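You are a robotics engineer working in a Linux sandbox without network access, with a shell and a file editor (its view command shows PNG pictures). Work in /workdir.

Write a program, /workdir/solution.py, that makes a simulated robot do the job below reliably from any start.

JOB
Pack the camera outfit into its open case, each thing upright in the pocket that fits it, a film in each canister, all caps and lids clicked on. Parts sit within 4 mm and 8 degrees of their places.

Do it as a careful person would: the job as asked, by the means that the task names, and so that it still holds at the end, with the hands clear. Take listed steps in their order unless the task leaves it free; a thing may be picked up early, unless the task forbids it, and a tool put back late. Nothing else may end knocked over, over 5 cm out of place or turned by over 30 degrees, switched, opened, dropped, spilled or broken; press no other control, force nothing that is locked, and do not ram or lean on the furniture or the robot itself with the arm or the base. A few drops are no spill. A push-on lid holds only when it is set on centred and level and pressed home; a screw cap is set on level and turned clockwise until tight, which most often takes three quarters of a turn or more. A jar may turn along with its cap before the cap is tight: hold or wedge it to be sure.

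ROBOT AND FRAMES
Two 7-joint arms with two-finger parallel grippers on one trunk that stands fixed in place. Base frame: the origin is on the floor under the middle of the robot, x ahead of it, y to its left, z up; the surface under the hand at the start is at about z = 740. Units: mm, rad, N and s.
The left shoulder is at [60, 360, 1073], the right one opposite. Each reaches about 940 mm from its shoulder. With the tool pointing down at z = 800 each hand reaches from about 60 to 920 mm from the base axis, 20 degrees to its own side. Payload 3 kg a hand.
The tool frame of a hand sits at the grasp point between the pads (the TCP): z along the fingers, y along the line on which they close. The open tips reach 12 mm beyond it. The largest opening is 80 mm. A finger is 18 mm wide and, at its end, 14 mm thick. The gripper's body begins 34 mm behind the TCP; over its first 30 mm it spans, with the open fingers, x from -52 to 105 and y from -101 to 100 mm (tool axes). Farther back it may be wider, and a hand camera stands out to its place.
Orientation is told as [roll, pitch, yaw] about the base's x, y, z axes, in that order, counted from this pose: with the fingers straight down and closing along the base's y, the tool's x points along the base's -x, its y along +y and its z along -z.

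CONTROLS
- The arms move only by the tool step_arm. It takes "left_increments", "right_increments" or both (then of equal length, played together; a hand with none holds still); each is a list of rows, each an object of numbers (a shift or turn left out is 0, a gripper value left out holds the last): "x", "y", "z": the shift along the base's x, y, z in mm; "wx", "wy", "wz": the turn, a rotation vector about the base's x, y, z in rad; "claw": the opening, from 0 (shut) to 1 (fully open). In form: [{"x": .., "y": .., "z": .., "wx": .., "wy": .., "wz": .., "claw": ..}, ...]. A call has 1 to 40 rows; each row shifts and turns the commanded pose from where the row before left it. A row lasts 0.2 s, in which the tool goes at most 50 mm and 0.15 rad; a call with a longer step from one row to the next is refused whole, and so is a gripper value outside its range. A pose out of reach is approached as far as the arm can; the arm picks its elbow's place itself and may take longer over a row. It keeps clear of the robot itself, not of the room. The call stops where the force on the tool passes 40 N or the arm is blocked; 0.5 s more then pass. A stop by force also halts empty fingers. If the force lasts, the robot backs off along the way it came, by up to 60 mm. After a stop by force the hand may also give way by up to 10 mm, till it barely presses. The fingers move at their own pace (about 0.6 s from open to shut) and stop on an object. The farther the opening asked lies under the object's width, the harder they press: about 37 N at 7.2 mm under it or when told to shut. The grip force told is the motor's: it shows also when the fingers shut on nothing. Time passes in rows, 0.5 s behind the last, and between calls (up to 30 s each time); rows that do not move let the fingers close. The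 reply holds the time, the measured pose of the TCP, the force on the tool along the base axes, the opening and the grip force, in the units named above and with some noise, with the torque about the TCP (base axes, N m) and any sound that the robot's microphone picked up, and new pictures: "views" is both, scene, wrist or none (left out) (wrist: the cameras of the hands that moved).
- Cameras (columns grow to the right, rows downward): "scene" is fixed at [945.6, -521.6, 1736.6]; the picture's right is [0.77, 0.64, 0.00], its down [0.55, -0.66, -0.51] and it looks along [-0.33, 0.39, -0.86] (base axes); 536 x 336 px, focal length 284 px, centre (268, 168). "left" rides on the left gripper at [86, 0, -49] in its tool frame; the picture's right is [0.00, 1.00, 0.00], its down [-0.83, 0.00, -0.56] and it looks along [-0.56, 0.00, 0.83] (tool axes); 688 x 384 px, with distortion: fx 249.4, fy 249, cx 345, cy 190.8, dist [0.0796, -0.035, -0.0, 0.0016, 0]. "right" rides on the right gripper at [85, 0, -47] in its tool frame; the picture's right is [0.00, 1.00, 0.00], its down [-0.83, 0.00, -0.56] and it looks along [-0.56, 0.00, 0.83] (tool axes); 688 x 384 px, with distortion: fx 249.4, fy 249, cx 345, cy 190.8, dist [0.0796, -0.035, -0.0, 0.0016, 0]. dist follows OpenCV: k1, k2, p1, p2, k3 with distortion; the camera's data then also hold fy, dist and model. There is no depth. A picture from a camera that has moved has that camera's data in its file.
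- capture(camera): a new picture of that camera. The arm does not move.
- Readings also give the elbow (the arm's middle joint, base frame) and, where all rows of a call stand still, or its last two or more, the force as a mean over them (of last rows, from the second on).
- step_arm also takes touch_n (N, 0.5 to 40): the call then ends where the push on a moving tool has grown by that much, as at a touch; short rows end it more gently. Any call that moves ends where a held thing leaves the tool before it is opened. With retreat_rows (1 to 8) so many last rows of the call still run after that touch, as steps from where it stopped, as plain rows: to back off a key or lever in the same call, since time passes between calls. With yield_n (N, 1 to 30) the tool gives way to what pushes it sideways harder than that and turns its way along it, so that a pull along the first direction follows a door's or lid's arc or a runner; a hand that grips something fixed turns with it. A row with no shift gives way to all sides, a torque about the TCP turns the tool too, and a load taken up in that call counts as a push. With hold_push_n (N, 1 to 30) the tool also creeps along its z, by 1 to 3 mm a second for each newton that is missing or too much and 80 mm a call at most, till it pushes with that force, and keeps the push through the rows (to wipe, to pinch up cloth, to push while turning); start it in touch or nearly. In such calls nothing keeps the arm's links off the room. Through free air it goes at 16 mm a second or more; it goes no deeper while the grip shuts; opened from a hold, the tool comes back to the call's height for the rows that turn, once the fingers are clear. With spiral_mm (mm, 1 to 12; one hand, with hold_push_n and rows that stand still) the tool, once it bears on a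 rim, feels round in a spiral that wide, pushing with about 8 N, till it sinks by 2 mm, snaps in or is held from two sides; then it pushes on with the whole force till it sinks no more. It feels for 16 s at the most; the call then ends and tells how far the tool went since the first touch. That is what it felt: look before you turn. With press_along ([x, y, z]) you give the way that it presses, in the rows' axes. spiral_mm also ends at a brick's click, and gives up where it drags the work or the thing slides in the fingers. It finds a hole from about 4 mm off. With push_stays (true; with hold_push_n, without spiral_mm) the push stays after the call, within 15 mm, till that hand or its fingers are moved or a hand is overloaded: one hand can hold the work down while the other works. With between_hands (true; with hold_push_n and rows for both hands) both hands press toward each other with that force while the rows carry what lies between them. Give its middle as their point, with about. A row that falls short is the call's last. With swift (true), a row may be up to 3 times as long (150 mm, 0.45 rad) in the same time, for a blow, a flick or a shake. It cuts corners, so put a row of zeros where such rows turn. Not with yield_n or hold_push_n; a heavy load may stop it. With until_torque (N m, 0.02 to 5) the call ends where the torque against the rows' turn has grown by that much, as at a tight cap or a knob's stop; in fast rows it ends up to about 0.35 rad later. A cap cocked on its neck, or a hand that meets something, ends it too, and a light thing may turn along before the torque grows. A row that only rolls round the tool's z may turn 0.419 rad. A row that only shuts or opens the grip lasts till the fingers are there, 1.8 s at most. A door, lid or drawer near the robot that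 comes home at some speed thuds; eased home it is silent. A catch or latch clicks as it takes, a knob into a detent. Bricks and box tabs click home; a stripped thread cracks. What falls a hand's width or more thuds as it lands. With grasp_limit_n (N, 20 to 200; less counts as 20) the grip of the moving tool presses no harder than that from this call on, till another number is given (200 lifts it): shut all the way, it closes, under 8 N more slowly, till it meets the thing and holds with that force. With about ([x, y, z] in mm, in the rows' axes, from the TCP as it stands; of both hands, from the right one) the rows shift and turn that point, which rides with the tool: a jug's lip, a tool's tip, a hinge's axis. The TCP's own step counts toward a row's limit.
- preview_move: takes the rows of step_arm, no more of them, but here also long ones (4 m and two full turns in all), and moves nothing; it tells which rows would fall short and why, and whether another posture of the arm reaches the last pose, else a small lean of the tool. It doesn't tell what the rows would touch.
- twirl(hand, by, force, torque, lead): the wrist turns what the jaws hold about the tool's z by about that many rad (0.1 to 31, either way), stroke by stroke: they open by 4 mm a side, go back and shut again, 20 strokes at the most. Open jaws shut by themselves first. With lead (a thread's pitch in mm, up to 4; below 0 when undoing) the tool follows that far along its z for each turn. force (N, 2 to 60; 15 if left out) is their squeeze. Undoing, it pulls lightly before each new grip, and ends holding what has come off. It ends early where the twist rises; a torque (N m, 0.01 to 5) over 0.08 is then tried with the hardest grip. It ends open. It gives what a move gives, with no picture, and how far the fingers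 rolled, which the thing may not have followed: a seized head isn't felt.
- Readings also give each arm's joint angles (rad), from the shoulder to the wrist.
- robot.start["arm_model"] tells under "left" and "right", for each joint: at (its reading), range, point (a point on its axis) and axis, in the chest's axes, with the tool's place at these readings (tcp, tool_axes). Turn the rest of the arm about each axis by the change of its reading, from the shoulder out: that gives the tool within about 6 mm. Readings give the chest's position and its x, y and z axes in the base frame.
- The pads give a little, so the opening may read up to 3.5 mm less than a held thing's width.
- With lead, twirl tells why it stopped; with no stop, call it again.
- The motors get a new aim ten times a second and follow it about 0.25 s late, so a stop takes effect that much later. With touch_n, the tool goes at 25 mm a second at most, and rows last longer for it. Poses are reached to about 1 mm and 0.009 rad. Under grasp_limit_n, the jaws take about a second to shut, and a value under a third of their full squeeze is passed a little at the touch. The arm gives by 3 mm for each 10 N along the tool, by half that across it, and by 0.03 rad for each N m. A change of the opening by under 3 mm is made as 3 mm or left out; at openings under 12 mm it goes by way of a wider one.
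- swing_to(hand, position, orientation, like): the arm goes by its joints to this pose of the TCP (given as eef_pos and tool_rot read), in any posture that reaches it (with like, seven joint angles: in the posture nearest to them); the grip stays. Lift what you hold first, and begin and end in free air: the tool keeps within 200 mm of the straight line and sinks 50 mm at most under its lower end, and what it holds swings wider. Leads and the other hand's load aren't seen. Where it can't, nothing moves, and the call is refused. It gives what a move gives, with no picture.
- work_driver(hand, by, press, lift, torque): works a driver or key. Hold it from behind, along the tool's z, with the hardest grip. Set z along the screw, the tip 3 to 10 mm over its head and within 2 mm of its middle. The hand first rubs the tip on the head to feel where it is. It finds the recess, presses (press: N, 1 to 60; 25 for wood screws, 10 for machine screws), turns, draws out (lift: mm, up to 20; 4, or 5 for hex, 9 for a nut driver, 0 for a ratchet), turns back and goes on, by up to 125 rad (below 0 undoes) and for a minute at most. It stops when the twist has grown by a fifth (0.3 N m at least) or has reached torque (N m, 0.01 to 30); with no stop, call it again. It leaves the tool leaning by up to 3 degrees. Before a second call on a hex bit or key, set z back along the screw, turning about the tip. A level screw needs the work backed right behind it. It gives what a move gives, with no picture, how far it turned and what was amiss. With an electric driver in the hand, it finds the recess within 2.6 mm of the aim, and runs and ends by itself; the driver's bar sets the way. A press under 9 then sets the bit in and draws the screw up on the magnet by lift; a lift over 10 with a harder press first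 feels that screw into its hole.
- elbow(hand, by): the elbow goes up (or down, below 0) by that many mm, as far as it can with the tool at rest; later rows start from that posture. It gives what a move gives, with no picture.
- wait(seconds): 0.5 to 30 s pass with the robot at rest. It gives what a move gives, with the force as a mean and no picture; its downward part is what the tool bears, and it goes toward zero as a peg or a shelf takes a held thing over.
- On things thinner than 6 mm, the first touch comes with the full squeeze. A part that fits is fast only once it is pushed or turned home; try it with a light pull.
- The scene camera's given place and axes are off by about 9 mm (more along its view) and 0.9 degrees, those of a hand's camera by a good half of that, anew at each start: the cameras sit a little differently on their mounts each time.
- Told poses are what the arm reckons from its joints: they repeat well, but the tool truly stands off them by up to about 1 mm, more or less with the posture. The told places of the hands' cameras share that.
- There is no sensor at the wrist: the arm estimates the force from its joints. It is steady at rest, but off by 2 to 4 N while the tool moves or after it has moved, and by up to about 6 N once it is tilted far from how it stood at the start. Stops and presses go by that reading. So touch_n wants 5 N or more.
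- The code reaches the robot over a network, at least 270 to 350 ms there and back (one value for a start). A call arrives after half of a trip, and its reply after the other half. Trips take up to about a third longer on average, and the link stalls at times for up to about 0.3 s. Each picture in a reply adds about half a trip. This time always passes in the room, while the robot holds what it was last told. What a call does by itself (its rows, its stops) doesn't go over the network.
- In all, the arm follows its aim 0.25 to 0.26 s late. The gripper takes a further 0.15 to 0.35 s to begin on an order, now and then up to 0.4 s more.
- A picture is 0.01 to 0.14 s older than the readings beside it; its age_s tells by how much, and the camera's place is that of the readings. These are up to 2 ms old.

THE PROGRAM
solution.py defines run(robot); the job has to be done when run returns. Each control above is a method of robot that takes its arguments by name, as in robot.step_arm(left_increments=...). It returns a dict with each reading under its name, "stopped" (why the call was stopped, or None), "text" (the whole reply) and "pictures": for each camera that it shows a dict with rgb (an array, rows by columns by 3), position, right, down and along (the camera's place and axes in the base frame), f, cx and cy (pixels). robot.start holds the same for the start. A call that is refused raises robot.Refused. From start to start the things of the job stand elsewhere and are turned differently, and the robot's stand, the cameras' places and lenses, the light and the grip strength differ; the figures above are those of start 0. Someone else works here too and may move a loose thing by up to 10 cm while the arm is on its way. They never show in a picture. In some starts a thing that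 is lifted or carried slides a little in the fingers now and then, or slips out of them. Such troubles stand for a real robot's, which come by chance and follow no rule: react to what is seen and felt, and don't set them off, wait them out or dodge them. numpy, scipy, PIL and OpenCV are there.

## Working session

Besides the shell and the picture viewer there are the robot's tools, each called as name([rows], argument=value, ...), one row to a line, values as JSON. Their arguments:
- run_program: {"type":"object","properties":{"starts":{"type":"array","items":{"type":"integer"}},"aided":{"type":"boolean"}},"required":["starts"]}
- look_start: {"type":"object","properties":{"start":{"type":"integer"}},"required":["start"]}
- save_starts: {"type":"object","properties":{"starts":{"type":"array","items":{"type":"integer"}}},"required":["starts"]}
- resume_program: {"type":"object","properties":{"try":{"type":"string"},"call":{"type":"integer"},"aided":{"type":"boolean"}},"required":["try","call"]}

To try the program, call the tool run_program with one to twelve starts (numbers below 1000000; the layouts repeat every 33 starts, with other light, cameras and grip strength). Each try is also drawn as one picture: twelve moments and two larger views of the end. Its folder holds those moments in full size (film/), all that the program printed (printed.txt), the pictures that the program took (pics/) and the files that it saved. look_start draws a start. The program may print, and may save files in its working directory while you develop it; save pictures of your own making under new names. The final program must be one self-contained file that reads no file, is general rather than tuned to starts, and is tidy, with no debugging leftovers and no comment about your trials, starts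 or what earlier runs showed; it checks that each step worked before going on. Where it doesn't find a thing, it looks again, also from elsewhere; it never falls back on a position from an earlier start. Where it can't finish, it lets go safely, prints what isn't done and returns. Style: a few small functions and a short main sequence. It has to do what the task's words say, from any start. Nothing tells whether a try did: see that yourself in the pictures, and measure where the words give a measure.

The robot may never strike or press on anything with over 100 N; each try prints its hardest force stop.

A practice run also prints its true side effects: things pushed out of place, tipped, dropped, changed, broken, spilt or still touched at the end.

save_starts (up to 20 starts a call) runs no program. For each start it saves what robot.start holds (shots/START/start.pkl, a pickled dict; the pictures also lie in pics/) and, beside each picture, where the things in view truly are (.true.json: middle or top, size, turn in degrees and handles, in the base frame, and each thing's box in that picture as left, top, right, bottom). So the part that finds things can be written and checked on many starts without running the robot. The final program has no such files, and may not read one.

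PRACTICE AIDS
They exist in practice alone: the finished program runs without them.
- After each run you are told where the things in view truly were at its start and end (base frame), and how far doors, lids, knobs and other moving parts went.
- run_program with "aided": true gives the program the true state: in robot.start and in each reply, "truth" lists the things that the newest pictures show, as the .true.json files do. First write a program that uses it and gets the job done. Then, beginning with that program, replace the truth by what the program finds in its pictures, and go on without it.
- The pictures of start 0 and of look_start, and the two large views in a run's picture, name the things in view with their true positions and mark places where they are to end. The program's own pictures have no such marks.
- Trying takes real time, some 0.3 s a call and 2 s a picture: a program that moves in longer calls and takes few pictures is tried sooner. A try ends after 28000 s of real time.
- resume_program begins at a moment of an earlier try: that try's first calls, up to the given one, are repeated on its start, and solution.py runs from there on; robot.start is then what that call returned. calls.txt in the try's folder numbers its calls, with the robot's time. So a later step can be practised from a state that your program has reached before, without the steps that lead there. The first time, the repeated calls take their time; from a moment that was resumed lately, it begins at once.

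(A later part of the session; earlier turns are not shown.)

View /workdir/view/a.png

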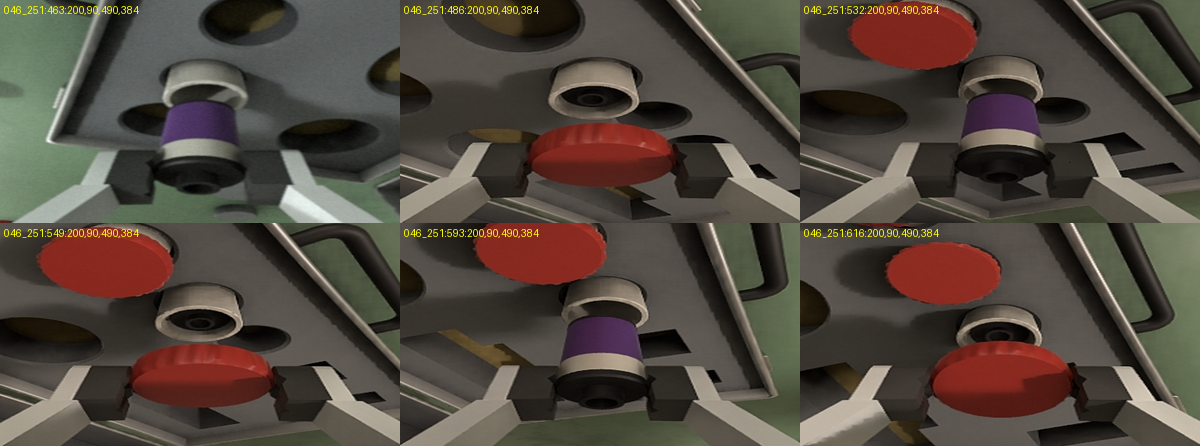

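```bash
cd /workdir && cmp solution.py good_v11.py && echo same && python3 -m py_compile solution.py && echo compiles && wc -l solution.py && grep -nE "open\(|pickle|imwrite|\.save\(|truth|np\.load|imread" solution.py; ls -d */ | head -30
```

```text
same
compiles
1440 solution.py
__pycache__/
mc/
pics/
runs/
shots/
src/
src_v1/
src_v10/
src_v11/
src_v2/
src_v3/
src_v4/
src_v5/
src_v6/
src_v7/
src_v8/
src_v9/
start0/
view/
```

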